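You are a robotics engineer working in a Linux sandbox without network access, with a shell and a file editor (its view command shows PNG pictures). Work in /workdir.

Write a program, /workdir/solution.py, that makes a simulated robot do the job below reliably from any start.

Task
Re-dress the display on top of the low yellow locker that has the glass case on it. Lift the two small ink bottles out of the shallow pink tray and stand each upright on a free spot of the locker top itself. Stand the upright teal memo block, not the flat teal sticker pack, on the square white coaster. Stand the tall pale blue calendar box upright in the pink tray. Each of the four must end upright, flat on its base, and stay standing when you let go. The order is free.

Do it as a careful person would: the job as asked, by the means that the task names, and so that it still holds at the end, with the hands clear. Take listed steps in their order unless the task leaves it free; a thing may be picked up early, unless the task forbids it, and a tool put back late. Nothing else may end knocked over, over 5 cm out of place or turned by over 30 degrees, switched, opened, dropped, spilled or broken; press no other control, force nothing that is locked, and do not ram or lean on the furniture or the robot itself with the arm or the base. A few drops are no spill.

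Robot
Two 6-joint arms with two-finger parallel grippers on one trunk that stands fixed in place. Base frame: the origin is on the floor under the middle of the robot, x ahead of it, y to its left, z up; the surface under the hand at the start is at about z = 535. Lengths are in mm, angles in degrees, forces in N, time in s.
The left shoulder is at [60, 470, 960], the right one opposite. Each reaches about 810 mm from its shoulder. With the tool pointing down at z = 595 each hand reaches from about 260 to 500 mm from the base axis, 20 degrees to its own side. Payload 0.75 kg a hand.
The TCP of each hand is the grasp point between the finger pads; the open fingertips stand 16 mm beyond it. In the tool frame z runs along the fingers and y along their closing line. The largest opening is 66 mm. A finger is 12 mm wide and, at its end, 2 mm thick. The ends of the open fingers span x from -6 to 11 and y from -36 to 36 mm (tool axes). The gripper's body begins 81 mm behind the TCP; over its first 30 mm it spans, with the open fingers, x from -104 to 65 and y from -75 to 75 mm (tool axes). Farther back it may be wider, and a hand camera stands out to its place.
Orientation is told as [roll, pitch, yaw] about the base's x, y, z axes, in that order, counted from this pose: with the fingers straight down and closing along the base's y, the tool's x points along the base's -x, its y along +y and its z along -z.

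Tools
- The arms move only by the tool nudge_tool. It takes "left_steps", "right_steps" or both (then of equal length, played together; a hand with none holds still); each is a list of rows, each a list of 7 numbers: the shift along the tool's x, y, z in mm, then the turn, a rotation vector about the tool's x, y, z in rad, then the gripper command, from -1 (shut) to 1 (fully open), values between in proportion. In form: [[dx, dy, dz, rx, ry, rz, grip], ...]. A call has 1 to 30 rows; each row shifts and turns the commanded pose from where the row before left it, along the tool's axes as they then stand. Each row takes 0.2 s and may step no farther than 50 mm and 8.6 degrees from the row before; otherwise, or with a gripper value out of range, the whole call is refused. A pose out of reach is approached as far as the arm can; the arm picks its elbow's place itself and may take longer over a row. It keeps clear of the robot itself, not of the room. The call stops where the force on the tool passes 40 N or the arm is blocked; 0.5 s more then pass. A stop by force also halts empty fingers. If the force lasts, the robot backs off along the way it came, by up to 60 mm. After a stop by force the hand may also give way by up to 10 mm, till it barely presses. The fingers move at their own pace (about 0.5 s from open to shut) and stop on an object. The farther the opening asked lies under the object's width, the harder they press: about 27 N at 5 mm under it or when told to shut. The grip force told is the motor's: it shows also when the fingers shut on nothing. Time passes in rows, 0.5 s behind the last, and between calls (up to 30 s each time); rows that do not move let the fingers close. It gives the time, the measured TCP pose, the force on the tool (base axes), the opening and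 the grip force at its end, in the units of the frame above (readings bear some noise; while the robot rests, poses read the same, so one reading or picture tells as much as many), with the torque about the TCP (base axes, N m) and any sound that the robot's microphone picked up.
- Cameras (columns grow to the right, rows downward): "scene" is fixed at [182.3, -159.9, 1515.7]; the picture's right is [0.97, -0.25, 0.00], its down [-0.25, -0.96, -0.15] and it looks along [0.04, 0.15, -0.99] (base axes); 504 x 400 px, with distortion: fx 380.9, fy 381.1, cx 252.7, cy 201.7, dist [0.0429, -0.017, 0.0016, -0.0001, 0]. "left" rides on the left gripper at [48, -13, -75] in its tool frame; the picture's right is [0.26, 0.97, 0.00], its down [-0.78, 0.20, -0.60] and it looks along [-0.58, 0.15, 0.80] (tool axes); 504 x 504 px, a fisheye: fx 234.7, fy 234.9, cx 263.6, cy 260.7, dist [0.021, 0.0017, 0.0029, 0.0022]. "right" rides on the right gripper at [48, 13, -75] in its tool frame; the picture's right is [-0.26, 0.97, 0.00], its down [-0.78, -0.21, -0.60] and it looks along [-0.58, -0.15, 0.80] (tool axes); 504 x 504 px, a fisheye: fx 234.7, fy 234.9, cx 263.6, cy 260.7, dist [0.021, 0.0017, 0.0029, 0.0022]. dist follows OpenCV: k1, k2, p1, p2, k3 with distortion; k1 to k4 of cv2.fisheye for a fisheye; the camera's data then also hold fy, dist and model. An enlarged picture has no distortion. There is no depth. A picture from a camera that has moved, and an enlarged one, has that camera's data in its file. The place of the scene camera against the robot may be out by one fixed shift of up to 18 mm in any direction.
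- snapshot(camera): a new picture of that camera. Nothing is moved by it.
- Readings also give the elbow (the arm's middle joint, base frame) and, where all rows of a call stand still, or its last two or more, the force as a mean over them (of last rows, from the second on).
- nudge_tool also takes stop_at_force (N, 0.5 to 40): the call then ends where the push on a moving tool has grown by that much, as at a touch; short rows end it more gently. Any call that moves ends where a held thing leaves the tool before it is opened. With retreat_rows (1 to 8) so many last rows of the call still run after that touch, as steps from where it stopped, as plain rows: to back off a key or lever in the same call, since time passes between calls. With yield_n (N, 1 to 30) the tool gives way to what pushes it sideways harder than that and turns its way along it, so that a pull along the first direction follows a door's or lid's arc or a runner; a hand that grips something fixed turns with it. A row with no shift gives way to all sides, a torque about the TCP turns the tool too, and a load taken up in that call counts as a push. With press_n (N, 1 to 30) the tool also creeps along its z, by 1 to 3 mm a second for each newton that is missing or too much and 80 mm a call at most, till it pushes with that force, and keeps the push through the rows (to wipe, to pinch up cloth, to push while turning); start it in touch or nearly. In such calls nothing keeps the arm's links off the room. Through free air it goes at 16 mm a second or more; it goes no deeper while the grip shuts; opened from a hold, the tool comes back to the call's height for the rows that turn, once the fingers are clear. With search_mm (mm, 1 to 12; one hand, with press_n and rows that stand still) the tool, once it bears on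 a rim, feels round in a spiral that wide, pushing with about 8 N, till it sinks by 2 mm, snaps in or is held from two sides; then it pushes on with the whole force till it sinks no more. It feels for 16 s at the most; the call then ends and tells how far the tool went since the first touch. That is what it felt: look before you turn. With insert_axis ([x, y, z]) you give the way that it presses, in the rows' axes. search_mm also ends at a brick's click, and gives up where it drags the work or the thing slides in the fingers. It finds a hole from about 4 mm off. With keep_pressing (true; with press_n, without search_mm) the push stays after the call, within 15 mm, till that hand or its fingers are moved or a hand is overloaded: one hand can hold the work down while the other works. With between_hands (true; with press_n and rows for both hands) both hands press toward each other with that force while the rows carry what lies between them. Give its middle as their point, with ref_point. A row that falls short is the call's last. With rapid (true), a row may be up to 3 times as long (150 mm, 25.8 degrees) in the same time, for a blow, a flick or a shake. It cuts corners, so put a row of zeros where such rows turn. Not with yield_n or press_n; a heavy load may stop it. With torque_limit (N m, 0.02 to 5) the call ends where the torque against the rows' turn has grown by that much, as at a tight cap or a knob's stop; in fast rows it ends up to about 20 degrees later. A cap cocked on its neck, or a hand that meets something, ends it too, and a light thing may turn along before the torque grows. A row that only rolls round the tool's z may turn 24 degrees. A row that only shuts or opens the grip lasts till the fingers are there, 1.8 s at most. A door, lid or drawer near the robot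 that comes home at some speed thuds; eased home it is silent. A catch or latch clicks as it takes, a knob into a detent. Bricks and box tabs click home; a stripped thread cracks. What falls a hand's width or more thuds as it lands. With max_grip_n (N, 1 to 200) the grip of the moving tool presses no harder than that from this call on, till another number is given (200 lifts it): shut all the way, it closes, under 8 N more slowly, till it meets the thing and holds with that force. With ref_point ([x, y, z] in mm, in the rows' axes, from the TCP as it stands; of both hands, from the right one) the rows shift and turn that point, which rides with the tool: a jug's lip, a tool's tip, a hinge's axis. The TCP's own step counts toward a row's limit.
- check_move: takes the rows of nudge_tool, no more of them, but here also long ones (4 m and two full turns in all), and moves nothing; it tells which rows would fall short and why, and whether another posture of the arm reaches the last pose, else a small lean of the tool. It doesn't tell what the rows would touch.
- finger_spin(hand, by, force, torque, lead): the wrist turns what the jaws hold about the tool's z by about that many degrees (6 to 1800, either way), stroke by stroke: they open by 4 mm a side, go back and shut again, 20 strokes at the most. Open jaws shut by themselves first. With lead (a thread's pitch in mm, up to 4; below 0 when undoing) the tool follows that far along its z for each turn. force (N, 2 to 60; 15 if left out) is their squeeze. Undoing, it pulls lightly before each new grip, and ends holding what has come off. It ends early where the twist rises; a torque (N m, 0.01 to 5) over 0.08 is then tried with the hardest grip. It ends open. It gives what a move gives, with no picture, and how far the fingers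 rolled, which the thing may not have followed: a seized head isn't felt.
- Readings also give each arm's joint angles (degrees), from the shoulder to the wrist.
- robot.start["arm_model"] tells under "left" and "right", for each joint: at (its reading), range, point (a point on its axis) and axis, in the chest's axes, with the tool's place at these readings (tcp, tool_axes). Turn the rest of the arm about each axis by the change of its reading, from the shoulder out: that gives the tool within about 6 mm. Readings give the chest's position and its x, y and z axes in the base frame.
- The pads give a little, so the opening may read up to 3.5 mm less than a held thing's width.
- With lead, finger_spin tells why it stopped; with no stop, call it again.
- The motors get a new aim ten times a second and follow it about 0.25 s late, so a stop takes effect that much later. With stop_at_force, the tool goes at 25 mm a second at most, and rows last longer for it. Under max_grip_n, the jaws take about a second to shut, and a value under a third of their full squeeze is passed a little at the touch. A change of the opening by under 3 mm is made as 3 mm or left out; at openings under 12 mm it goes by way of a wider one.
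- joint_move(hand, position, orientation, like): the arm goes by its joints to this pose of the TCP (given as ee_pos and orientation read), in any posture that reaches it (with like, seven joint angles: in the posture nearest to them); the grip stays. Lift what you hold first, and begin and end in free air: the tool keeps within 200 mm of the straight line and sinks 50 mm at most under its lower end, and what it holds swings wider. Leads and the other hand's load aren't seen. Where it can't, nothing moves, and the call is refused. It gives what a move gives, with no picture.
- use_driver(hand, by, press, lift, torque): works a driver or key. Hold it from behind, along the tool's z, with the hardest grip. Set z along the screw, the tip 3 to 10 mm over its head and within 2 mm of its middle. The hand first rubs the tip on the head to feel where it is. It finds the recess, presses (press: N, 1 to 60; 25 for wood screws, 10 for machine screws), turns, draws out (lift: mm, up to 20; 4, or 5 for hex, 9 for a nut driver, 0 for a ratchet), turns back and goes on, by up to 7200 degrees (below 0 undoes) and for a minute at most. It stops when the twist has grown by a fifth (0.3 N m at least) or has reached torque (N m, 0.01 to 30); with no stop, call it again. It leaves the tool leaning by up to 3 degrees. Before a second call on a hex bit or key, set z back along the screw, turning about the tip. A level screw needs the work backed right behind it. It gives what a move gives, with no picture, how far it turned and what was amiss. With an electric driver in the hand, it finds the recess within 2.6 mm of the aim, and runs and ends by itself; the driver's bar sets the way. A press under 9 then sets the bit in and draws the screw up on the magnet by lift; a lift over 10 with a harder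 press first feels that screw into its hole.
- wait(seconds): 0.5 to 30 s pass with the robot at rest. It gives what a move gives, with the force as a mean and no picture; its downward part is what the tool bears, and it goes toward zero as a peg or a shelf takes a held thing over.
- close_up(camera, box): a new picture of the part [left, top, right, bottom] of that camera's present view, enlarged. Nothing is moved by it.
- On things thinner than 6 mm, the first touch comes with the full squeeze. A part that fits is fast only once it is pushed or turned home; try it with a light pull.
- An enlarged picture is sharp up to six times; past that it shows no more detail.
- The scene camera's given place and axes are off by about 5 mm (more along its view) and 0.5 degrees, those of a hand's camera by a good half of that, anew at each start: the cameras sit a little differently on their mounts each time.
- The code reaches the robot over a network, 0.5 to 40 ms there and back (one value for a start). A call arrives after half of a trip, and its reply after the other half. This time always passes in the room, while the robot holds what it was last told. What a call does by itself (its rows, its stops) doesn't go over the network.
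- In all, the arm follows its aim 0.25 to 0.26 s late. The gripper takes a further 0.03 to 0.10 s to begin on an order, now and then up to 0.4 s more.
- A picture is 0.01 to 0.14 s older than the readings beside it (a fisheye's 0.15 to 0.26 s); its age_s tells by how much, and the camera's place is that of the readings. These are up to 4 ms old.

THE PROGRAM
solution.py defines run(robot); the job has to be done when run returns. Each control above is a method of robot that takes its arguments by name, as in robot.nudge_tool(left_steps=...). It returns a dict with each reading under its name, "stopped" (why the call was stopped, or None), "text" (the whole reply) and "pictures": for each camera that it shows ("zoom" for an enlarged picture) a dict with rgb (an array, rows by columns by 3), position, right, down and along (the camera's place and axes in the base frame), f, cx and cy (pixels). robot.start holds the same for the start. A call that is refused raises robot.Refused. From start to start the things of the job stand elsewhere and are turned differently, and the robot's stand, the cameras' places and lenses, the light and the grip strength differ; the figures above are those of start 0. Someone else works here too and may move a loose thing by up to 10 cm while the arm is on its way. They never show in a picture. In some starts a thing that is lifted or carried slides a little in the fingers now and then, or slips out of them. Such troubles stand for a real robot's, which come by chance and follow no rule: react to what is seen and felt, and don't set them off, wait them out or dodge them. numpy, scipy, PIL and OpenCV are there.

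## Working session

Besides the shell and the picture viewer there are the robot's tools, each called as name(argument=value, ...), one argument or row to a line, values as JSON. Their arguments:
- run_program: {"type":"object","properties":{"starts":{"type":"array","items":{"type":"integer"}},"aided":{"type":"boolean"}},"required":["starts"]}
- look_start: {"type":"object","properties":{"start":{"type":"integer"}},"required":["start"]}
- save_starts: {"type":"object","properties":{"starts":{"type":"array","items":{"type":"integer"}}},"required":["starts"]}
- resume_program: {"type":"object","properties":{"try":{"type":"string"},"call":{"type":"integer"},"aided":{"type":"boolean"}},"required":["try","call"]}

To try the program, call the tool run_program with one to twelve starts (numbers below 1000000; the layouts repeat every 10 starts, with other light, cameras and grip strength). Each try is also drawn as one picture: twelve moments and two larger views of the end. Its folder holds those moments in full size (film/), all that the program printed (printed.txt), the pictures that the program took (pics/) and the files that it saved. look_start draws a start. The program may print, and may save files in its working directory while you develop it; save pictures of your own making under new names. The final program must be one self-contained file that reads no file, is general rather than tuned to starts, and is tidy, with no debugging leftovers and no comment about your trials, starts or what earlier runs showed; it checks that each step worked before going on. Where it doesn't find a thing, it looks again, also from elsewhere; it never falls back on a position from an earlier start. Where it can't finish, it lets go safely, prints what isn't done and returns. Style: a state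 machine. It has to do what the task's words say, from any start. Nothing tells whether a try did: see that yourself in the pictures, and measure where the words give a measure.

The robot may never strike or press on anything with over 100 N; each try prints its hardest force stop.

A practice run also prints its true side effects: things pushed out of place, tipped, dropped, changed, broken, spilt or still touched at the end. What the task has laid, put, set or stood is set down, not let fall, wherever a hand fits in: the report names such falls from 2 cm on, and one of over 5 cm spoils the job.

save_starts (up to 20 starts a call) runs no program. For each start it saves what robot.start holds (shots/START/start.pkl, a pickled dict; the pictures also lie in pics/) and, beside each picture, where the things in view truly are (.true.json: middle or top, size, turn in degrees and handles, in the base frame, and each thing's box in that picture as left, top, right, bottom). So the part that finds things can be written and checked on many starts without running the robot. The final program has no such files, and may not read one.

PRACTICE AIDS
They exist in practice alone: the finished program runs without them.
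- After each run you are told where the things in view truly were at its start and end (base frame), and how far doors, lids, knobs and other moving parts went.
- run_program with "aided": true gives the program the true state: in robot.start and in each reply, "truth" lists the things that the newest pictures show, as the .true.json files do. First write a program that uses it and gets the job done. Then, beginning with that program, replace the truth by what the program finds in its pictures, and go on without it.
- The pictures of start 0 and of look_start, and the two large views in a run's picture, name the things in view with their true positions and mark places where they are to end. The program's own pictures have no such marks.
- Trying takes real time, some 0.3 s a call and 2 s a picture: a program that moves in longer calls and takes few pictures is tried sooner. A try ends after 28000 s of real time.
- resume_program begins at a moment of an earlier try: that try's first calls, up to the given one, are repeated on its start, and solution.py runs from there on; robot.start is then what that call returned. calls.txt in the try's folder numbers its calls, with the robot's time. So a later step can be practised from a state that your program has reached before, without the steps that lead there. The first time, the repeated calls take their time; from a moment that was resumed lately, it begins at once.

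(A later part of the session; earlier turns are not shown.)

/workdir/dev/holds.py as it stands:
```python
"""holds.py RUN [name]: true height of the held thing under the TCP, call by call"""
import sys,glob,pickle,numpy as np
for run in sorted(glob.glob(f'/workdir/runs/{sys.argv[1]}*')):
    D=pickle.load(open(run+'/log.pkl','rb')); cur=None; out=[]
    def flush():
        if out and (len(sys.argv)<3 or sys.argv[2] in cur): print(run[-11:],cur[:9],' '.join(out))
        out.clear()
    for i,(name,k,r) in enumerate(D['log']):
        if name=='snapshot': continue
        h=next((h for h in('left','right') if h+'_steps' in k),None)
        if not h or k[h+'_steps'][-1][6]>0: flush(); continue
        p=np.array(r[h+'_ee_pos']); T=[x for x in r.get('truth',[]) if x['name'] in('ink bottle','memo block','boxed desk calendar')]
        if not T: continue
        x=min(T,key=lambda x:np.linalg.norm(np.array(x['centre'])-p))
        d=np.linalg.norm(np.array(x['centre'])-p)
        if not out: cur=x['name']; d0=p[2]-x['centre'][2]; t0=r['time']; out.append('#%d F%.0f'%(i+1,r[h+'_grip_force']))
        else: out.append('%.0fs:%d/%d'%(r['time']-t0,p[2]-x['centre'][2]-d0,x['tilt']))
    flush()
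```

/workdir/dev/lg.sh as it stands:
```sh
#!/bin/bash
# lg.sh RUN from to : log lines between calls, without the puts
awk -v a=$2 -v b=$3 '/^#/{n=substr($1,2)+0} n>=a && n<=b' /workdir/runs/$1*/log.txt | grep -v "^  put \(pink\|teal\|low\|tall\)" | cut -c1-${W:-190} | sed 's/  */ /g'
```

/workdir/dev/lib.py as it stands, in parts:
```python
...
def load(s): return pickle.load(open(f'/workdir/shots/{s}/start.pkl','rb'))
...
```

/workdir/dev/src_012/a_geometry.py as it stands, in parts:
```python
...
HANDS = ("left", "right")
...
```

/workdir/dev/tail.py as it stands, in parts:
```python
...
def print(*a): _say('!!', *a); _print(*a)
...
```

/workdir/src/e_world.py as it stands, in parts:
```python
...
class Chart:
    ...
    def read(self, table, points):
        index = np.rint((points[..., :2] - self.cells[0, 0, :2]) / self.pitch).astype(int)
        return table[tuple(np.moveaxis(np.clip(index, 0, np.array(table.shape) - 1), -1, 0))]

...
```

run_program(
  starts=[40,41,42,44,46,49],
  aided=true,
)

```text
start 40: the program ran to its end; ended at 485 s after 217 calls; force stops 0; side effects: ink tipped; picture: runs/013_start40/film.png
truly, at the start (base frame, mm): ink bottle middle [375.0, -190.0, 567.0], turned -166.0 degrees; near locker top top [370.0, -190.0, 535.0], turned -90.0 degrees; ink bottle middle [357.0, -122.0, 567.0], turned -166.0 degrees; memo block middle [470.0, 173.0, 585.0], turned 67.0 degrees; coaster middle [270.0, 66.0, 537.0], turned -160.0 degrees; boxed desk calendar middle [297.0, -354.0, 590.0], turned 4.0 degrees; nib drying tray middle [366.0, -156.0, 542.0], turned -76.0 degrees; candy pouch middle [605.0, -262.0, 750.0], turned -91.0 degrees; enamel pin box middle [440.0, -490.0, 574.0], turned -88.0 degrees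; enamel pin box middle [360.0, -490.0, 554.0], turned -91.0 degrees; candy pouch middle [671.0, -267.0, 750.0], turned -91.0 degrees; wooden bookmark middle [470.0, 35.0, 640.0], turned -90.0 degrees; wooden bookmark middle [473.0, 35.0, 640.0], turned -90.0 degrees; wooden bookmark middle [476.0, 35.0, 640.0], turned -90.0 degrees; glass display case lid middle [409.0, -630.0, 633.0], turned to -0.0 degrees (shut 0.0, open 100.0); enamel pin box middle [390.0, -580.0, 571.0], turned -85.0 degrees
truly, at the end (base frame, mm): ink bottle middle [533.0, -307.0, 552.0], turned 81.0 degrees; near locker top top [370.0, -190.0, 535.0], turned -90.0 degrees; ink bottle middle [448.0, -337.0, 563.0], turned 165.0 degrees; memo block middle [470.0, 173.0, 585.0], turned 67.0 degrees; coaster middle [270.0, 66.0, 537.0], turned -160.0 degrees; boxed desk calendar middle [297.0, -354.0, 590.0], turned 4.0 degrees; nib drying tray middle [366.0, -156.0, 542.0], turned -76.0 degrees; guest book middle [340.0, 450.0, 559.0], turned -86.0 degrees; glass display case lid middle [409.0, -630.0, 633.0], turned to -0.0 degrees (shut 0.0, open 100.0); enamel pin box middle [360.0, -490.0, 554.0], turned -91.0 degrees; guest book middle [340.0, 450.0, 543.0], turned -90.0 degrees; enamel pin box middle [440.0, -490.0, 574.0], turned -88.0 degrees; enamel pin box middle [390.0, -580.0, 571.0], turned -85.0 degrees; prompt card deck middle [530.0, 425.0, 589.0], turned -90.0 degrees; prompt card deck middle [530.0, 515.0, 589.0], turned -90.0 degrees; glass display case middle [410.0, -630.0, 582.0], turned -90.0 degrees
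truly, parts that move: glass display case lid turns from 0 (shut) to 100 (open) degrees: -0 at the start, -0 to -0 on the way, -0 at the end; near locker second door turns from 0 (shut) to 105 (open) degrees: 0 at the start, 0 to 0 on the way, 0 at the end
lift: the black-capped bottle does not sit in the fingers as it did
approach: the black-capped bottle is not seen where it should be
carry: the black-capped bottle does not sit in the fingers as it did
release: knocked over for practice
lift: the white-capped bottle does not sit in the fingers as it did
lift: the white-capped bottle does not sit in the fingers as it did
lift: the white-capped bottle does not sit in the fingers as it did
release: knocked over for practice
Not done: the white-capped bottle does not stand on the locker.
Not done: the black-capped bottle does not stand on the locker.
Not done: the calendar box does not stand on the tray.
Not done: the memo block does not stand on the coaster.

start 41: the program ran to its end; ended at 258 s after 138 calls; force stops 0; side effects: none; picture: runs/013_start41/film.png
truly, at the start (base frame, mm): ink bottle middle [381.0, -101.0, 567.0], turned -131.0 degrees; near locker top top [420.0, -140.0, 535.0], turned -90.0 degrees; ink bottle middle [329.0, -55.0, 567.0], turned -131.0 degrees; memo block middle [538.0, 235.0, 585.0], turned 161.0 degrees; coaster middle [315.0, 111.0, 537.0], turned 70.0 degrees; boxed desk calendar middle [477.0, -250.0, 590.0], turned 158.0 degrees; nib drying tray middle [355.0, -78.0, 542.0], turned -41.0 degrees; candy pouch middle [655.0, -212.0, 750.0], turned -91.0 degrees; wooden bookmark middle [520.0, 85.0, 640.0], turned -90.0 degrees; wooden bookmark middle [523.0, 85.0, 640.0], turned -90.0 degrees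; wooden bookmark middle [526.0, 85.0, 640.0], turned -90.0 degrees; candy pouch middle [654.0, -84.0, 750.0], turned -89.0 degrees; candy pouch middle [721.0, -217.0, 750.0], turned -91.0 degrees; display glass middle [510.0, 85.0, 600.0], turned 0.0 degrees; enamel pin box middle [490.0, -440.0, 574.0], turned -88.0 degrees; wooden bookmark middle [569.0, -24.0, 633.0], turned -90.0 degrees
truly, at the end (base frame, mm): ink bottle middle [313.0, -325.0, 563.0], turned -12.0 degrees; near locker top top [420.0, -140.0, 535.0], turned -90.0 degrees; ink bottle middle [325.0, -293.0, 563.0], turned -12.0 degrees; memo block middle [538.0, 235.0, 585.0], turned 161.0 degrees; coaster middle [315.0, 111.0, 537.0], turned 70.0 degrees; boxed desk calendar middle [477.0, -250.0, 590.0], turned 158.0 degrees; nib drying tray middle [355.0, -78.0, 542.0], turned -41.0 degrees; glass display case lid middle [459.0, -580.0, 633.0], turned to -0.0 degrees (shut 0.0, open 100.0); guest book middle [390.0, 500.0, 559.0], turned -86.0 degrees; enamel pin box middle [410.0, -440.0, 554.0], turned -91.0 degrees; guest book middle [390.0, 500.0, 543.0], turned -90.0 degrees; enamel pin box middle [440.0, -530.0, 571.0], turned -85.0 degrees; enamel pin box middle [490.0, -440.0, 574.0], turned -88.0 degrees; glass display case middle [460.0, -580.0, 582.0], turned -90.0 degrees; sticker pack middle [461.0, 333.0, 539.0], turned -75.0 degrees; enamel pin box middle [420.0, -630.0, 546.0], turned -96.0 degrees
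truly, parts that move: glass display case lid turns from 0 (shut) to 100 (open) degrees: -0 at the start, -0 to -0 on the way, -0 at the end; near locker second door turns from 0 (shut) to 105 (open) degrees: 0 at the start, 0 to 0 on the way, 0 at the end; near locker third door turns from 0 (shut) to 105 (open) degrees: 0 at the start, 0 to 0 on the way, 0 at the end
release: knocked over for practice
release: knocked over for practice
Not done: the white-capped bottle does not stand on the locker.
Not done: the black-capped bottle does not stand on the locker.
Not done: the calendar box does not stand on the tray.
Not done: the memo block does not stand on the coaster.

start 42: the program ran to its end; ended at 328 s after 161 calls; force stops 0; side effects: none; picture: runs/013_start42/film.png
truly, at the start (base frame, mm): ink bottle middle [312.0, -107.0, 567.0], turned 162.0 degrees; near locker top top [420.0, -140.0, 535.0], turned -90.0 degrees; ink bottle middle [334.0, -41.0, 567.0], turned 162.0 degrees; memo block middle [564.0, 337.0, 585.0], turned 5.0 degrees; coaster middle [351.0, 83.0, 537.0], turned -100.0 degrees; boxed desk calendar middle [365.0, -242.0, 590.0], turned 119.0 degrees; nib drying tray middle [323.0, -74.0, 542.0], turned -108.0 degrees; wooden bookmark middle [520.0, 85.0, 640.0], turned -90.0 degrees; wooden bookmark middle [523.0, 85.0, 640.0], turned -90.0 degrees; wooden bookmark middle [526.0, 85.0, 640.0], turned -90.0 degrees; candy pouch middle [655.0, -212.0, 750.0], turned -91.0 degrees; display glass middle [510.0, 85.0, 600.0], turned 0.0 degrees; potted plant middle [648.0, -238.0, 1022.0], turned 61.0 degrees; sticker pack middle [433.0, 216.0, 539.0], turned -90.0 degrees; wooden bookmark middle [569.0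, -24.0, 633.0], turned -90.0 degrees; candy pouch middle [654.0, -84.0, 750.0], turned -89.0 degrees
truly, at the end (base frame, mm): ink bottle middle [444.0, -267.0, 563.0], turned -143.0 degrees; near locker top top [420.0, -140.0, 535.0], turned -90.0 degrees; ink bottle middle [462.0, -112.0, 563.0], turned 103.0 degrees; memo block middle [564.0, 337.0, 585.0], turned 5.0 degrees; coaster middle [351.0, 83.0, 537.0], turned -100.0 degrees; boxed desk calendar middle [365.0, -242.0, 590.0], turned 119.0 degrees; nib drying tray middle [323.0, -74.0, 542.0], turned -108.0 degrees; glass display case lid middle [459.0, -580.0, 633.0], turned to -0.0 degrees (shut 0.0, open 100.0); guest book middle [390.0, 500.0, 559.0], turned -86.0 degrees; enamel pin box middle [410.0, -440.0, 554.0], turned -91.0 degrees; enamel pin box middle [440.0, -530.0, 571.0], turned -85.0 degrees; guest book middle [390.0, 500.0, 543.0], turned -90.0 degrees; enamel pin box middle [490.0, -440.0, 574.0], turned -88.0 degrees; glass display case middle [460.0, -580.0, 582.0], turned -90.0 degrees; sticker pack middle [461.0, 333.0, 539.0], turned -75.0 degrees; enamel pin box middle [420.0, -630.0, 546.0], turned -96.0 degrees
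truly, parts that move: glass display case lid turns from 0 (shut) to 100 (open) degrees: -0 at the start, -0 to -0 on the way, -0 at the end; near locker second door turns from 0 (shut) to 105 (open) degrees: 0 at the start, 0 to 0 on the way, 0 at the end
release: knocked over for practice
release: knocked over for practice
Not done: the white-capped bottle does not stand on the locker.
Not done: the black-capped bottle does not stand on the locker.
Not done: the calendar box does not stand on the tray.
Not done: the memo block does not stand on the coaster.

start 44: the program ran to its end; ended at 320 s after 151 calls; force stops 1, the hardest at 40 N; side effects: none; picture: runs/013_start44/film.png
truly, at the start (base frame, mm): ink bottle middle [374.0, -128.0, 567.0], turned 149.0 degrees; near locker top top [420.0, -140.0, 535.0], turned -90.0 degrees; ink bottle middle [410.0, -68.0, 567.0], turned 149.0 degrees; memo block middle [548.0, 188.0, 585.0], turned -57.0 degrees; coaster middle [391.0, 111.0, 537.0], turned -64.0 degrees; boxed desk calendar middle [534.0, -263.0, 590.0], turned 141.0 degrees; nib drying tray middle [392.0, -98.0, 542.0], turned -121.0 degrees; wooden bookmark middle [520.0, 85.0, 640.0], turned -90.0 degrees; wooden bookmark middle [523.0, 85.0, 640.0], turned -90.0 degrees; wooden bookmark middle [526.0, 85.0, 640.0], turned -90.0 degrees; candy pouch middle [655.0, -212.0, 750.0], turned -91.0 degrees; display glass middle [510.0, 85.0, 600.0], turned 0.0 degrees; sticker pack middle [433.0, 216.0, 539.0], turned -90.0 degrees; candy pouch middle [721.0, -217.0, 750.0], turned -91.0 degrees; wooden bookmark middle [569.0, -24.0, 633.0], turned -90.0 degrees; wooden bookmark middle [571.0, -24.0, 632.0], turned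 -90.0 degrees
truly, at the end (base frame, mm): ink bottle middle [415.0, -236.0, 563.0], turned -78.0 degrees; near locker top top [420.0, -140.0, 535.0], turned -90.0 degrees; ink bottle middle [349.0, -281.0, 563.0], turned -169.0 degrees; memo block middle [548.0, 188.0, 585.0], turned -57.0 degrees; coaster middle [391.0, 111.0, 537.0], turned -64.0 degrees; boxed desk calendar middle [534.0, -263.0, 590.0], turned 141.0 degrees; nib drying tray middle [392.0, -98.0, 542.0], turned -121.0 degrees; glass display case lid middle [459.0, -580.0, 633.0], turned to -0.0 degrees (shut 0.0, open 100.0); guest book middle [390.0, 500.0, 559.0], turned -86.0 degrees; enamel pin box middle [410.0, -440.0, 554.0], turned -91.0 degrees; enamel pin box middle [440.0, -530.0, 571.0], turned -85.0 degrees; guest book middle [390.0, 500.0, 543.0], turned -90.0 degrees; enamel pin box middle [490.0, -440.0, 574.0], turned -88.0 degrees; glass display case middle [460.0, -580.0, 582.0], turned -90.0 degrees; sticker pack middle [461.0, 333.0, 539.0], turned -75.0 degrees; enamel pin box middle [420.0, -630.0, 546.0], turned -96.0 degrees
truly, parts that move: glass display case lid turns from 0 (shut) to 100 (open) degrees: -0 at the start, -0 to -0 on the way, -0 at the end; near locker second door turns from 0 (shut) to 105 (open) degrees: 0 at the start, 0 to 0 on the way, 0 at the end; near locker third door turns from 0 (shut) to 105 (open) degrees: 0 at the start, 0 to 0 on the way, 0 at the end
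release: knocked over for practice
carry: the white-capped bottle does not sit in the fingers as it did
lift: the white-capped bottle does not sit in the fingers as it did
carry: the white-capped bottle does not sit in the fingers as it did
carry: the white-capped bottle does not sit in the fingers as it did
set_down: the white-capped bottle does not sit in the fingers as it did
set_down: the white-capped bottle does not sit in the fingers as it did
put_down: the right arm stopped: stopped in row 3 (right hand): the force on the tool passed its limit at 40 N (the readings are from after the stop); the commanded pose is now the measured one
release: knocked over for practice
Not done: the white-capped bottle does not stand on the locker.
Not done: the black-capped bottle does not stand on the locker.
Not done: the calendar box does not stand on the tray.
Not done: the memo block does not stand on the coaster.

start 46: the program ran to its end; ended at 251 s after 120 calls; force stops 2, the hardest at 40 N; side effects: none; picture: runs/013_start46/film.png
truly, at the start (base frame, mm): ink bottle middle [297.0, -181.0, 567.0], turned 140.0 degrees; near locker top top [370.0, -190.0, 535.0], turned -90.0 degrees; ink bottle middle [341.0, -127.0, 567.0], turned 140.0 degrees; memo block middle [500.0, 175.0, 585.0], turned 142.0 degrees; coaster middle [262.0, 108.0, 537.0], turned -139.0 degrees; boxed desk calendar middle [383.0, -326.0, 590.0], turned -164.0 degrees; nib drying tray middle [319.0, -154.0, 542.0], turned -130.0 degrees; candy pouch middle [605.0, -262.0, 750.0], turned -91.0 degrees; wooden bookmark middle [470.0, 35.0, 640.0], turned -90.0 degrees; wooden bookmark middle [473.0, 35.0, 640.0], turned -90.0 degrees; wooden bookmark middle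 [476.0, 35.0, 640.0], turned -90.0 degrees; candy pouch middle [671.0, -267.0, 750.0], turned -91.0 degrees; candy pouch middle [604.0, -134.0, 750.0], turned -89.0 degrees; display glass middle [460.0, 35.0, 600.0], turned 0.0 degrees; sticker pack middle [383.0, 166.0, 539.0], turned -90.0 degrees; candy pouch middle [671.0, -129.0, 750.0], turned -94.0 degrees
truly, at the end (base frame, mm): ink bottle middle [278.0, 25.0, 563.0], turned -7.0 degrees; near locker top top [370.0, -190.0, 535.0], turned -90.0 degrees; ink bottle middle [292.0, -17.0, 563.0], turned 154.0 degrees; memo block middle [500.0, 175.0, 585.0], turned 142.0 degrees; coaster middle [262.0, 108.0, 537.0], turned -139.0 degrees; boxed desk calendar middle [383.0, -326.0, 590.0], turned -164.0 degrees; nib drying tray middle [319.0, -154.0, 542.0], turned -130.0 degrees; glass display case lid middle [409.0, -630.0, 633.0], turned to -0.0 degrees (shut 0.0, open 100.0); guest book middle [340.0, 450.0, 559.0], turned -86.0 degrees; enamel pin box middle [360.0, -490.0, 554.0], turned -91.0 degrees; enamel pin box middle [440.0, -490.0, 574.0], turned -88.0 degrees; enamel pin box middle [390.0, -580.0, 571.0], turned -85.0 degrees; guest book middle [340.0, 450.0, 543.0], turned -90.0 degrees; glass display case middle [410.0, -630.0, 582.0], turned -90.0 degrees; prompt card deck middle [530.0, 425.0, 589.0], turned -90.0 degrees; prompt card deck middle [530.0, 515.0, 589.0], turned -90.0 degrees
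truly, parts that move: glass display case lid turns from 0 (shut) to 100 (open) degrees: -0 at the start, -0 to -0 on the way, -0 at the end; near locker second door turns from 0 (shut) to 105 (open) degrees: 0 at the start, 0 to 0 on the way, 0 at the end
survey: the right arm stopped: stopped in row 7 (right hand): the force on the tool passed its limit at 40 N (the readings are from after the stop); the commanded pose is now the measured one
survey: the right arm stopped: stopped in row 6 (right hand): the force on the tool passed its limit at 40 N (the readings are from after the stop); the commanded pose is now the measured one
release: knocked over for practice
release: knocked over for practice
Not done: the white-capped bottle does not stand on the locker.
Not done: the black-capped bottle does not stand on the locker.
Not done: the calendar box does not stand on the tray.
Not done: the memo block does not stand on the coaster.

start 49: the program ran to its end; ended at 246 s after 118 calls; force stops 0; side effects: none; picture: runs/013_start49/film.png
truly, at the start (base frame, mm): ink bottle middle [319.0, -79.0, 567.0], turned 110.0 degrees; near locker top top [420.0, -140.0, 535.0], turned -90.0 degrees; ink bottle middle [385.0, -55.0, 567.0], turned 110.0 degrees; memo block middle [552.0, 197.0, 585.0], turned 29.0 degrees; coaster middle [361.0, 82.0, 537.0], turned -10.0 degrees; boxed desk calendar middle [530.0, -156.0, 590.0], turned 84.0 degrees; nib drying tray middle [352.0, -67.0, 542.0], turned -160.0 degrees; wooden bookmark middle [520.0, 85.0, 640.0], turned -90.0 degrees; wooden bookmark middle [523.0, 85.0, 640.0], turned -90.0 degrees; wooden bookmark middle [526.0, 85.0, 640.0], turned -90.0 degrees; candy pouch middle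 [655.0, -212.0, 750.0], turned -91.0 degrees; display glass middle [510.0, 85.0, 600.0], turned 0.0 degrees; sticker pack middle [433.0, 216.0, 539.0], turned -90.0 degrees; candy pouch middle [654.0, -84.0, 750.0], turned -89.0 degrees; wooden bookmark middle [569.0, -24.0, 633.0], turned -90.0 degrees; wooden bookmark middle [571.0, -24.0, 632.0], turned -90.0 degrees
truly, at the end (base frame, mm): ink bottle middle [410.0, -303.0, 563.0], turned -14.0 degrees; near locker top top [420.0, -140.0, 535.0], turned -90.0 degrees; ink bottle middle [399.0, -191.0, 563.0], turned 50.0 degrees; memo block middle [552.0, 197.0, 585.0], turned 29.0 degrees; coaster middle [361.0, 82.0, 537.0], turned -10.0 degrees; boxed desk calendar middle [530.0, -156.0, 590.0], turned 84.0 degrees; nib drying tray middle [352.0, -67.0, 542.0], turned -160.0 degrees; glass display case lid middle [459.0, -580.0, 633.0], turned to -0.0 degrees (shut 0.0, open 100.0); guest book middle [390.0, 500.0, 559.0], turned -86.0 degrees; enamel pin box middle [410.0, -440.0, 554.0], turned -91.0 degrees; enamel pin box middle [440.0, -530.0, 571.0], turned -85.0 degrees; guest book middle [390.0, 500.0, 543.0], turned -90.0 degrees; enamel pin box middle [490.0, -440.0, 574.0], turned -88.0 degrees; glass display case middle [460.0, -580.0, 582.0], turned -90.0 degrees; sticker pack middle [461.0, 333.0, 539.0], turned -75.0 degrees; enamel pin box middle [420.0, -630.0, 546.0], turned -96.0 degrees
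truly, parts that move: glass display case lid turns from 0 (shut) to 100 (open) degrees: -0 at the start, -0 to -0 on the way, -0 at the end; near locker second door turns from 0 (shut) to 105 (open) degrees: 0 at the start, 0 to 0 on the way, 0 at the end; near locker third door turns from 0 (shut) to 105 (open) degrees: 0 at the start, 0 to 0 on the way, 0 at the end
release: knocked over for practice
release: knocked over for practice
Not done: the white-capped bottle does not stand on the locker.
Not done: the black-capped bottle does not stand on the locker.
Not done: the calendar box does not stand on the tray.
Not done: the memo block does not stand on the coaster.
```

```bash
cd /workdir && export OMP_NUM_THREADS=1 OPENBLAS_NUM_THREADS=1 && python3 - <<'EOF'
import pickle,numpy as np
D=pickle.load(open('/workdir/runs/013_start46/log.pkl','rb'))
S=D['start']; print({k:S[k] for k in S if k.startswith(('left_ee','right_ee','left_or','right_or','right_joint','left_joint'))})
for i,(n,k,r) in enumerate(D['log'][:14]):
    h='left' if 'left_steps' in k else 'right'
    print(i+1,n,h,len(k.get(h+'_steps',[])),*[r.get(h+x) for x in('_ee_pos','_orientation','_ft_force','_joint angles','_elbow')],(r.get('stopped') or '')[:20])
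EOF
dev/lg.sh 013_start46 0 14 | head -30
```

```text
{'left_ee_pos': [397.5, 123.2, 774.7], 'left_orientation': [0.8, 0.7, -0.1], 'left_joint angles': [45.8, 41.1, 0.0, 83.9, 0.0, 56.1, 45.6], 'right_ee_pos': [505.5, -306.2, 789.3], 'right_orientation': [-0.4, 1.0, 0.3], 'right_joint angles': [20.2, 38.0, 0.0, 86.7, -0.1, 56.4, 19.9]}
1 nudge_tool left 24 [300.3, 447.9, 850.5] [-0.8, -0.2, 0.1] [11.4, -1.5, -3.9] [4.7, -5.6, 0.0, 141.0, 1.1, 44.3, 3.9] [89.9, 468.1, 1264.1] 
2 nudge_tool right 19 [487.9, -312.9, 812.0] [-1.7, 5.6, 0.5] [-18.9, -6.3, -1.6] [20.0, 35.3, 0.0, 86.8, 0.3, 63.8, 19.2] [268.9, -393.8, 1170.0] stopped in row 7 (ri
3 nudge_tool right 17 [472.9, -319.4, 818.6] [-3.0, 9.3, 0.8] [-22.4, -7.7, -0.5] [19.9, 34.5, 0.0, 87.4, 0.3, 68.0, 18.7] [266.1, -395.0, 1173.9] stopped in row 6 (ri
4 nudge_tool right 16 [304.9, -449.6, 849.1] [0.4, -0.9, 0.5] [12.2, 2.2, -4.7] [4.5, -4.9, 0.0, 140.8, 0.4, 43.3, 3.7] [93.9, -467.0, 1263.9] 
5 snapshot right 0 None None None None None 
6 nudge_tool right 22 [313.5, -133.8, 785.6] [-0.8, 0.7, -0.2] [1.7, 2.3, 6.2] [53.0, 30.6, 0.0, 102.0, 0.1, 48.6, 53.1] [183.1, -306.8, 1188.0] 
7 snapshot right 0 None None None None None 
8 nudge_tool right 22 [306.9, -174.8, 686.2] [1.0, 8.7, 53.9] [-7.6, -9.2, 8.1] [49.9, 43.9, 0.0, 102.8, 0.6, 42.1, -4.4] [222.1, -278.1, 1135.0] 
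9 snapshot right 0 None None None None None 
10 nudge_tool right 14 [300.4, -180.2, 610.2] [1.0, 8.4, 54.0] [-5.0, -7.1, 9.2] [50.1, 55.6, 0.0, 99.8, 0.7, 33.1, -4.6] [240.1, -254.0, 1081.0] 
11 snapshot right 0 None None None None None 
12 nudge_tool right 10 [296.5, -184.6, 562.4] [0.8, 8.7, 54.5] [-5.8, -8.1, 10.9] [50.3, 63.5, 0.0, 95.8, 0.4, 29.4, -4.6] [249.0, -242.9, 1040.0] 
13 snapshot right 0 None None None None None 
14 nudge_tool right 4 [297.2, -183.2, 562.3] [1.0, 8.6, 54.5] [-0.4, -0.7, 9.4] [50.3, 63.6, 0.0, 95.4, 0.7, 29.7, -4.8] [249.0, -242.9, 1040.0] 
== survey
#1 move l 22 [300. 450. 850.] err [ 0.3 -2.1 0.5 -0.8 -0.2 0.1] F [11.4 -1.5 -3.9] w 66.0
!! survey: the right arm stopped: stopped in row 7 (right hand): the force on the tool passed its limit at 40 N (the readings are from after the stop); the commanded pose is now the measured
== recover
== survey
!! survey: the right arm stopped: stopped in row 6 (right hand): the force on the tool passed its limit at 40 N (the readings are from after the stop); the commanded pose is now the measured
== recover
== survey
#4 move r 14 [ 300. -450. 850.] err [ 4.9 0.4 -0.9 0.4 -0.9 0.5] F [12.2 2.2 -4.7] w 66.0
 put locker [ 400. -176. 535.] yaw 0 up 1.00 
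 put tray [ 315. -130. 535.] yaw 48 up 1.00 
 put coaster [255. 135. 535.] yaw 40 up 1.00 
 put memo block [495. 200. 535.] yaw 144 up 1.00 
 put calendar box [ 380. -300. 535.] yaw 16 up 1.00 
#5 look s 2.8s [-0. -0.2 -3.9 -0.1 -0. -0. ] loc 80/65 tra 95/100 coa 100/94 mem 80/100 cal 100/100 tea 100/100 pin 69/100 tal 87/91 low 96/72
 route 0.0s cost 0 [ 313. -130. 849.] [ 313. -130. 790.]
#6 move r 20 [ 313.3 -130.2 790. ] err [ 0.2 -3.6 -4.4 -0.8 0.7 -0.2] F [1.7 2.3 6.2] w 66.0
 put white-capped bottle [ 336. -102. 539.] yaw 136 up 1.00 
 put white-capped bottle [ 336. -105. 539.] yaw 168 up 1.00 
 put white-capped bottle [ 336. -105. 539.] yaw 112 up 1.00 
 put black-capped bottle [ 291. -156. 539.] yaw 136 up 1.00 
#7 look r 2.2s [-6.7 27. 1. 1.6 -2.4 -2. ] loc 79/36 tra 97/100 coa 100/65 cal 100/40 whi 73/77 bla 92/63 tea 61/100 pin 44/34 low 100/50
== choose
pick black-capped bottle 1.0s cost 17.6 right at [ 291.7 -158. 539. ] tool z [-0.06, -0.08, -0.99] q [49.9 15.3 84.4 1.1 29.7 -4.8]
== approach
 route 0.0s cost 0 [ 300. -148. 787.] [ 300. -148. 686.]
#8 move r 20 [ 299.8 -147.8 686.3] err [ 0.7 -0.7 -0.6 -0.1 -0.2 0.2] F [-7.6 -9.2 8.1] w 66.0
#9 look r 0.3s [-6.2 26.6 -0.4 1.4 -2.4 -2.1] loc 84/18 tra 97/82 mem 91/87 cal 100/80 whi 84/75 bla 88/40 tal 100/44 low 100/63
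#10 move r 12 [ 294.4 -153.7 609.8] err [-0.3 0.3 -0.1 0.1 -0.1 -0.4] F [-5. -7.1 9.2] w 66.0
#11 look r 0.3s [-5.7 26. 0.1 1.5 -2.2 -2.1] loc 100/11 tra 96/68 mem 83/30 cal 100/36 whi 73/77 bla 84/43 tal 100/36 low 100/36
```

View /workdir/runs/013_start46/film.png

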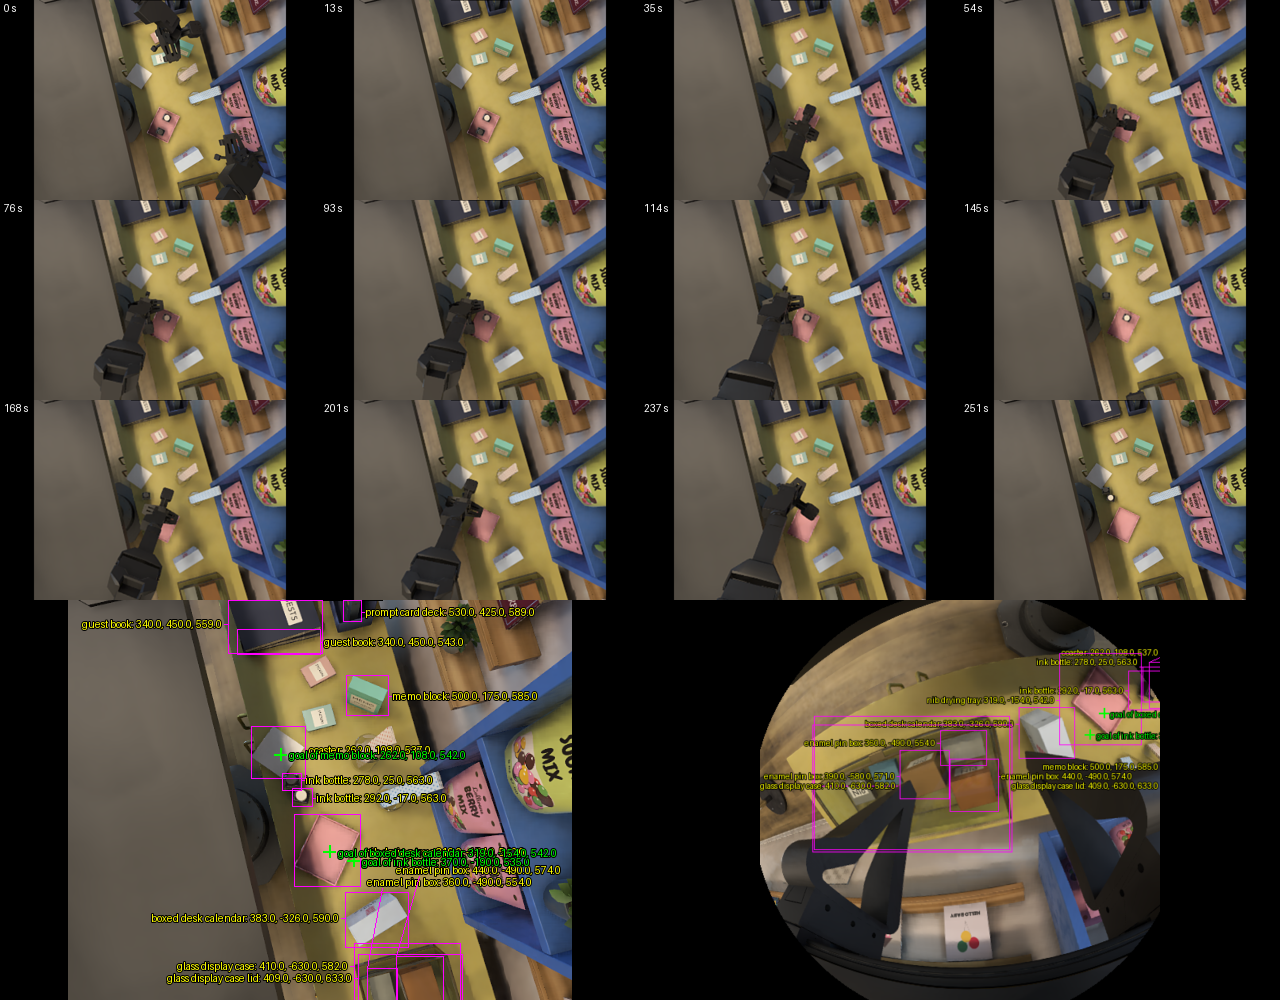

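```bash
cd /workdir && export OMP_NUM_THREADS=1 OPENBLAS_NUM_THREADS=1 && cat > /tmp/e.py <<'EOF'
exec(open('/workdir/dev/env.py').read())
P={h:np.array([load(s)[h+'_ee_pos']+load(s)[h+'_orientation'] for s in range(60)]) for h in HANDS}
for h in HANDS:
    print(h,P[h].min(0),P[h].max(0))
    o=np.argsort(-P[h][:,0])[:12]; print([(int(s),*P[h][s,:3].round().astype(int).tolist()) for s in o])
    o=np.argsort(P[h][:,2])[:6]; print([(int(s),*P[h][s,:3].round().astype(int).tolist()) for s in o])
EOF
python3 /tmp/e.py; W=170 dev/lg.sh 013_start44 72 125 | grep -v "move\|route"; python3 dev/holds.py 013_start44 ink | cut -c1-500
```

```text
left [283.7  22.3 764.    0.4   0.2  -0.2] [516.8 227.2 872.8   1.1   0.9   0. ]
[(12, 517, 227, 784), (34, 504, 210, 830), (52, 462, 201, 848), (25, 456, 139, 825), (1, 453, 165, 863), (55, 448, 174, 835), (35, 446, 180, 846), (54, 446, 182, 861), (33, 444, 182, 851), (43, 442, 180, 817), (21, 435, 154, 783), (23, 434, 171, 802)]
[(45, 340, 93, 764), (24, 426, 190, 767), (36, 286, 39, 767), (10, 287, 29, 768), (56, 286, 34, 769), (17, 287, 22, 770)]
right [ 328.  -387.8  769.6   -0.7    0.5    0. ] [ 505.5 -169.   875.1   -0.2    1.1    0.3]
[(46, 506, -306, 789), (11, 491, -243, 779), (20, 487, -311, 795), (51, 485, -232, 859), (59, 480, -261, 780), (41, 475, -258, 786), (1, 475, -248, 820), (23, 471, -303, 794), (44, 468, -281, 813), (39, 466, -270, 799), (33, 464, -266, 776), (12, 463, -226, 788)]
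[(17, 403, -365, 770), (54, 437, -242, 770), (55, 431, -245, 773), (33, 464, -266, 776), (40, 434, -388, 777), (57, 381, -274, 778)]
#72 look r 0.2s [-7.2 11.9 -0. -0.6 0.8 1.3] loc 77/20 tra 100/35 cal 96/64 whi 85/15
#74 look s 0.2s [ 0.1 -0.3 4.1 0. -0.2 -0.1] loc 79/58 tra 97/100 coa 100/100 mem 61/90 cal 100/100 whi 80/93 tea 92/100 pin 69/100 tal 91/94 low 92/77
== choose
pick white-capped bottle 0.3s cost 21.5 right at [399.4 -51.7 538.8] tool z [0.16, 0.27, -0.95] q [ 47.9 10.1 66. 13.6 15.8 -22.9]
== approach
#76 look r 0.3s [-9.6 14.6 -0.8 -0.9 0.4 1.1] loc 79/19 tra 97/93 coa 100/18 mem 95/57 cal 100/40 whi 80/81 tea 80/19 tal 100/50 low 100/41
#79 look r 0.2s [-9.6 15.1 -0.8 -1. 0.5 1.2] loc 95/12 tra 96/65 coa 100/18 mem 88/62 whi 80/70 tea 75/15 tal 100/50 low 100/25
 put white-capped bottle [399.4 -51.7 538.8] yaw 150 up 1.00 
#83 look r 1.0s [-9.4 15.2 -1.2 -1. 0.4 1.1] tra 100/32 coa 100/18 mem 76/62 whi 70/77 tea 75/15 tal 100/38 low 100/16
== take
 put white-capped bottle [399. -51.4 538.8] yaw 150 up 1.00 
== lift
 put white-capped bottle [398.5 -50.4 563.6] yaw 150 up 1.00 
 put white-capped bottle [398.9 -51.2 564.6] yaw 150 up 1.00 
 put white-capped bottle [406.8 -43.9 565.7] yaw 147 up 0.96 
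#87 look r 2.2s [-9.3 15.2 -1.2 -1.1 0.5 1.1] tra 100/41 mem 70/25 whi 57/59 tal 100/41 hold [ 13. 0.6 36.1 -117.5 -117.6 18.5]
== carry
 put white-capped bottle [388. -85.6 566.4] yaw 168 up 1.00 
#89 look r 2.9s [-10. 16.6 -0.6 -0.6 0.5 1.2] tra 100/63 coa 100/26 mem 78/82 whi 68/56 tea 61/50 pin 35/53 tal 100/38 hold [ 13.7 0.7 35.6 -117.5 -117.7 
 put white-capped bottle [ 375.9 -126.1 564.3] yaw -175 up 1.00 
#91 look r 2.4s [-11.1 15.5 -0.5 -0.4 0.4 1.3] tra 100/43 coa 100/94 mem 100/27 whi 65/52 tea 61/100 pin 23/100 hold [ 14.2 0.9 35.3 -117.6 -117.9 18.1]
 put white-capped bottle [ 364.7 -163. 565.7] yaw -156 up 1.00 
 put white-capped bottle [ 366.4 -157.1 572.9] yaw -157 up 0.99 
 put white-capped bottle [ 361.8 -167.6 568.2] yaw -154 up 0.93 
 put white-capped bottle [ 360. -150. 564.2] yaw -156 up 0.98 
#93 look r 2.4s [-11.2 14.9 -0. -0.2 0.3 1.4] loc 21/16 tra 76/35 coa 94/44 whi 71/47 hold [ 14.2 0.9 35.1 -117.7 -117.9 18. ]
 put white-capped bottle [ 353.4 -199.7 565.1] yaw -138 up 1.00 
 put white-capped bottle [ 340.2 -188. 569.5] yaw -137 up 0.99 
 put white-capped bottle [ 351.1 -195.5 572.1] yaw -138 up 1.00 
 put white-capped bottle [ 334.2 -181.4 575.6] yaw -136 up 0.91 
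#95 look r 2.0s [-10.9 14.5 0.4 -0.2 0.3 1.3] tra 87/33 whi 46/34 low 85/19 hold [ 14.2 0.9 35.2 -117.8 -118. 17.9]
!! carry: the white-capped bottle does not sit in the fingers as it did
== recover
== try_again
 put white-capped bottle [ 353.6 -199.6 565.9] yaw -138 up 1.00 
 put white-capped bottle [ 337.9 -185.1 575. ] yaw -136 up 0.96 
 put white-capped bottle [ 349.6 -193.5 572.8] yaw -138 up 1.00 
 put white-capped bottle [ 357.3 -202.2 572.7] yaw -138 up 0.98 
#97 look r 2.3s [-10.7 14.6 0.4 -0.2 0.4 1.3] tra 87/33 whi 28/31 low 100/19 hold [ 14.1 0.9 35.3 -117.8 -118. 17.9]
== lift
 put white-capped bottle [ 353.7 -199.3 566.1] yaw -138 up 1.00 
 put white-capped bottle [ 338.1 -185. 575.5] yaw -136 up 0.96 
 put white-capped bottle [ 349.9 -193.5 573.2] yaw -138 up 1.00 
 put white-capped bottle [ 361.2 -197.3 576.9] yaw -141 up 0.98 
#98 look r 2.2s [-10.6 14.6 0.5 -0.2 0.4 1.2] tra 87/33 whi 35/31 low 100/19 hold [ 13.9 0.9 35.6 -117.9 -118.1 17.8]
!! lift: the white-capped bottle does not sit in the fingers as it did
== recover
== try_again
 put white-capped bottle [ 354. -199. 567.] yaw -139 up 1.00 
 put white-capped bottle [ 355.9 -195.2 574.7] yaw -140 up 0.99 
#100 look r 1.8s [-10.6 14.6 0.4 -0.2 0.4 1.2] tra 73/39 whi 81/36 low 100/19 hold [ 10.3 -3. 28.1 -110. -112. 20.6]
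== lift
#101 look r 0.2s [-10.5 14.5 0.4 -0.2 0.5 1.1] tra 78/39 whi 82/38 low 100/19 hold [ 10.5 -3. 27.9 -110. -112.1 20.6]
== carry
 put white-capped bottle [ 329.3 -219.4 575.4] yaw -170 up 1.00 
 put white-capped bottle [ 338.2 -250.2 577.8] yaw -169 up 0.88 
 put white-capped bottle [ 330.2 -226.7 568.1] yaw -170 up 1.00 
 put white-capped bottle [ 330.1 -244.6 572.4] yaw -165 up 0.88 
#103 look r 2.8s [-9.3 16.2 1.4 0.3 0.3 1.3] tra 80/10 coa 100/10 cal 100/22 whi 40/34 tea 76/50 pin 88/34 hold [ 10.6 -3. 27.7 -110. -112.2 20.5]
!! carry: the white-capped bottle does not sit in the fingers as it did
== recover
== try_again
 put white-capped bottle [ 329.2 -219.9 576. ] yaw -170 up 1.00 
 put white-capped bottle [ 338.1 -250.6 578.4] yaw -169 up 0.88 
 put white-capped bottle [ 329.9 -245. 573. ] yaw -165 up 0.88 
 put white-capped bottle [ 330.1 -227. 568.7] yaw -170 up 1.00 
#105 look r 2.2s [-9.4 16.2 1.5 0.4 0.4 1.4] tra 80/10 cal 100/22 whi 40/34 tea 76/50 pin 77/34 hold [ 10.8 -3.1 27.6 -110.1 -112.2 20.5]
== lift
 put white-capped bottle [ 329.4 -220.4 576.4] yaw -170 up 1.00 
 put white-capped bottle [ 338.1 -250.8 578.8] yaw -169 up 0.88 
 put white-capped bottle [ 330. -245.2 573.3] yaw -165 up 0.88 
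 put white-capped bottle [ 330.1 -227.2 569.1] yaw -170 up 1.00 
#106 look r 2.4s [-9.4 16.1 1.4 0.4 0.4 1.4] tra 80/10 cal 100/22 whi 50/36 tea 75/46 pin 88/34 hold [ 11. -3.2 27.5 -110.1 -112.3 20.5]
== carry
 put white-capped bottle [ 324.7 -220.2 563.6] yaw -170 up 1.00 
 put white-capped bottle [ 326.1 -239.2 561.6] yaw -167 up 0.91 
 put white-capped bottle [ 325.3 -227.2 556.3] yaw -170 up 1.00 
 put white-capped bottle [ 333.4 -250.6 566.2] yaw -169 up 0.88 
#108 look r 2.6s [-9.4 16. 1.4 0.4 0.5 1.5] loc 75/11 coa 100/21 cal 100/20 whi 43/36 tea 83/46 pin 55/34 hold [ 11. -3.2 27.5 -110.2 -112.3 20.4]
!! carry: the white-capped bottle does not sit in the fingers as it did
== recover
== try_again
 put white-capped bottle [ 325.2 -220. 563.1] yaw -170 up 1.00 
 put white-capped bottle [ 326.6 -239. 561.1] yaw -167 up 0.91 
 put white-capped bottle [ 325.8 -227. 555.9] yaw -170 up 1.00 
 put white-capped bottle [ 333.9 -250.4 565.8] yaw -168 up 0.88 
#110 look r 2.6s [-9.4 16. 1.4 0.4 0.4 1.5] loc 73/10 coa 100/23 cal 100/20 whi 46/34 tea 75/46 pin 44/34 hold [ 11. -3.3 27.5 -110.3 -112.3 20.3]
== set_aside
== set_down
 put white-capped bottle [ 325.9 -217.1 542.7] yaw -170 up 1.00 
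 put white-capped bottle [ 317.7 -206.6 533.3] yaw -166 up 0.97 
 put white-capped bottle [ 319.2 -210.3 534.5] yaw -166 up 0.93 
 put white-capped bottle [ 322.7 -217.3 533.8] yaw -168 up 1.00 
#116 look r 2.6s [-9.7 16. 1.1 0.5 0.3 1.5] loc 36/13 coa 100/55 cal 100/16 whi 23/47 tea 83/46 pin 54/42 hold [ 11. -3. 27.6 -110.3 -112.4 20.5]
!! set_down: the white-capped bottle does not sit in the fingers as it did
== recover
== try_again
 put white-capped bottle [ 317.5 -207. 533.4] yaw -166 up 0.97 
 put white-capped bottle [ 326.3 -232.5 539.7] yaw -167 up 0.96 
 put white-capped bottle [ 319. -210.7 534.6] yaw -166 up 0.93 
#118 look r 2.2s [-9.8 15.9 1. 0.5 0.3 1.5] loc 36/12 coa 100/39 cal 100/16 whi 17/52 tea 75/46 pin 45/42 hold [ 10.1 -2.9 26.2 -110.3 -112.5 20.5]
== set_aside
== set_down
 put white-capped bottle [ 326.1 -213.6 543.4] yaw -170 up 1.00 
 put white-capped bottle [ 326.6 -217.8 535.1] yaw -170 up 1.00 
 put white-capped bottle [ 321.5 -207.4 530. ] yaw -168 up 1.00 
 put white-capped bottle [ 334. -239.6 541.5] yaw -168 up 0.88 
#124 look r 2.5s [-9.7 16. 1.1 0.5 0.3 1.4] loc 30/11 coa 100/31 cal 100/16 whi 22/61 tea 91/46 pin 54/42 hold [ 9. -2.8 25.4 -110.3 -112.5 20.5]
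!! set_down: the white-capped bottle does not sit in the fingers as it did
== recover
== try_again
 put white-capped bottle [ 325.8 -212.5 544.8] yaw -170 up 1.00 
 put white-capped bottle [ 326.4 -218. 535.2] yaw -169 up 1.00 
 put white-capped bottle [ 321.2 -207.6 530.1] yaw -168 up 1.00 
 put white-capped bottle [ 333.8 -239.8 541.6] yaw -168 up 0.88 
013_start44 ink bottl #20 F23 2s:0/1 3s:0/1 5s:0/1 8s:0/1 12s:0/1 15s:-1/0 18s:0/0 19s:0/1 21s:-1/1 23s:-1/1 24s:0/1 25s:0/1 27s:-1/1 29s:0/1 30s:-1/1 32s:0/1 33s:0/1 35s:0/1 37s:-1/1 38s:0/1
013_start44 ink bottl #54 F18 4s:-34/0 5s:-33/0 6s:-33/0 9s:-36/0 12s:-10/0 15s:69/0
013_start44 ink bottl #84 F23 2s:0/1 3s:0/0 8s:0/0 13s:-1/0 18s:-1/0 22s:-1/0 26s:-1/0 32s:-1/0 37s:-2/9 41s:-2/9 47s:-2/9 51s:-2/8 57s:-2/8 59s:-2/6 60s:-3/2 61s:-3/2 63s:-3/2 67s:-3/2 71s:-3/2 73s:-3/1 74s:-4/0 75s:-4/0 77s:-4/0 80s:-4/0 84s:-6/0 86s:-8/0 87s:-8/0 91s:-9/0
013_start44 ink bottl #134 F16 4s:-28/0 6s:-27/0 9s:-27/0 11s:-4/0 14s:68/0
```

```bash
cd /workdir && export OMP_NUM_THREADS=1 OPENBLAS_NUM_THREADS=1 && SZ=330 COLS=4 python3 dev/show.py 013_start44 83@170,130,200 87@170,130,200 95@170,130,200 116@170,130,200 83:white@170,130,200 87:white@170,130,200 95:white@170,130,200 116:white@170,130,200 "83:not ground@170,130,200" "87:not ground@170,130,200" "95:not ground@170,130,200" "116:not ground@170,130,200"; grep -n -B3 '!!' runs/013_start40/log.txt | grep -v "put\|move" | cut -c1-180 | sed 's/  */ /g' | head -30;  python3 dev/holds.py 013_start40 ink | cut -c1-300
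```

```text
68-#32 look r 2.5s [-7.2 4.5 -0.6 2.1 -0.7 -6.1] tra 86/47 coa 65/52 whi 66/61 bla 86/39 tea 53/100 pin 65/100 hold [ -9. -0.1 40.5 -112.5 111.9 -18.3]
69:!! lift: the black-capped bottle does not sit in the fingers as it did
--
122-#59 look r 3.4s [-5.7 2.8 0.3 0.6 -0.2 -6.2] loc 4/11 tra 100/47 coa 19/68 whi 57/43 bla 44/40
123:!! approach: the black-capped bottle is not seen where it should be
--
214-#95 look r 2.6s [-7.8 2.6 -2.5 2.7 -2. -5.4] tra 100/27 bla 100/34 hold [-31.1 -0.6 33.3 100.1 100.4 42.2]
215:!! carry: the black-capped bottle does not sit in the fingers as it did
--
273:!! release: knocked over for practice
--
331-#158 look r 3.2s [-5.4 3.7 0.8 1.2 0.2 -6.3] tra 100/36 coa 60/26 whi 43/52 tea 50/76 pin 26/73 hold [ 4.5 0.3 25.3 121.1 -120.8 -12.7]
332:!! lift: the white-capped bottle does not sit in the fingers as it did
--
353-#161 look r 3.4s [-5.5 3.6 0.7 1.2 0.2 -6.2] tra 100/32 coa 60/26 whi 47/52 tea 50/76 pin 31/73 hold [ 4.6 0.5 25.1 121.2 -120.8 -12.5]
354:!! lift: the white-capped bottle does not sit in the fingers as it did
--
375-#164 look r 3.4s [-5.2 3.6 0.9 1.2 0.2 -6.2] tra 100/34 coa 63/28 whi 47/52 tea 47/73 pin 33/69 hold [ 4.8 0.6 25. 121.2 -120.7 -12.2]
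376:!! lift: the white-capped bottle does not sit in the fingers as it did
--
471:!! release: knocked over for practice
--
489- route 0.0s cost 0 [ 412. -340. 850.] [ 300. -450. 850.]
491-#217 look s 0.1s [ 0.3 -0.3 -3.3 -0.1 0. 0.1] loc 83/60 tra 100/100 coa 100/100 mem 82/100 cal 100/100 tea 100/100 pin 88/100 tal 83/100 low 88/69
492:!! Not done: the white-capped bottle does not stand on the locker.
493:!! Not done: the black-capped bottle does not stand on the locker.
494:!! Not done: the calendar box does not stand on the tray.
495:!! Not done: the memo block does not stand on the coaster.
013_start40 ink bottl #27 F33 2s:18/40 4s:18/40 5s:18/40 6s:18/40 10s:19/40 18s:24/64 21s:24/64 23s:23/64 24s:24/64 26s:24/64 27s:24/63 31s:23/63 32s:23/63
013_start40 ink bottl #76 F33 2s:0/90 3s:0/90 5s:0/90 6s:0/90 12s:0/90 17s:1/90 23s:1/90 28s:1/90 32s:1/90 37s:1/90 41s:2/90 45s:1/90 48s:1/90 50s:1/90 51s:1/90 54s:0/76 57s:0/63 59s:-1/62 61s:-1/63 62s:-1/63 66s:-1/62 68s:0/63 72s:0/63 76s:-1/63 77s:0/63 79s:-1/63 80s:-1/63
013_start40 ink bottl #122 F26 3s:-32/90 4s:-32/90 6s:-31/90 9s:-35/90 11s:-10/90 14s:47/90
013_start40 ink bottl #153 F33 2s:0/0 3s:0/0 5s:0/0 6s:0/0 11s:0/0 19s:0/0 27s:0/0 32s:0/0 33s:0/0 38s:0/0 44s:0/0 49s:0/0 54s:0/0 57s:0/1 60s:0/1 62s:0/1 65s:0/1 66s:0/1 70s:0/1 71s:0/1 73s:0/1 74s:0/1 77s:1/1 78s:1/1 80s:0/1 81s:1/1 85s:1/1 87s:1/1
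013_start40 ink bottl #200 F25 4s:-30/0 7s:-32/0 9s:-8/0 12s:71/0
```

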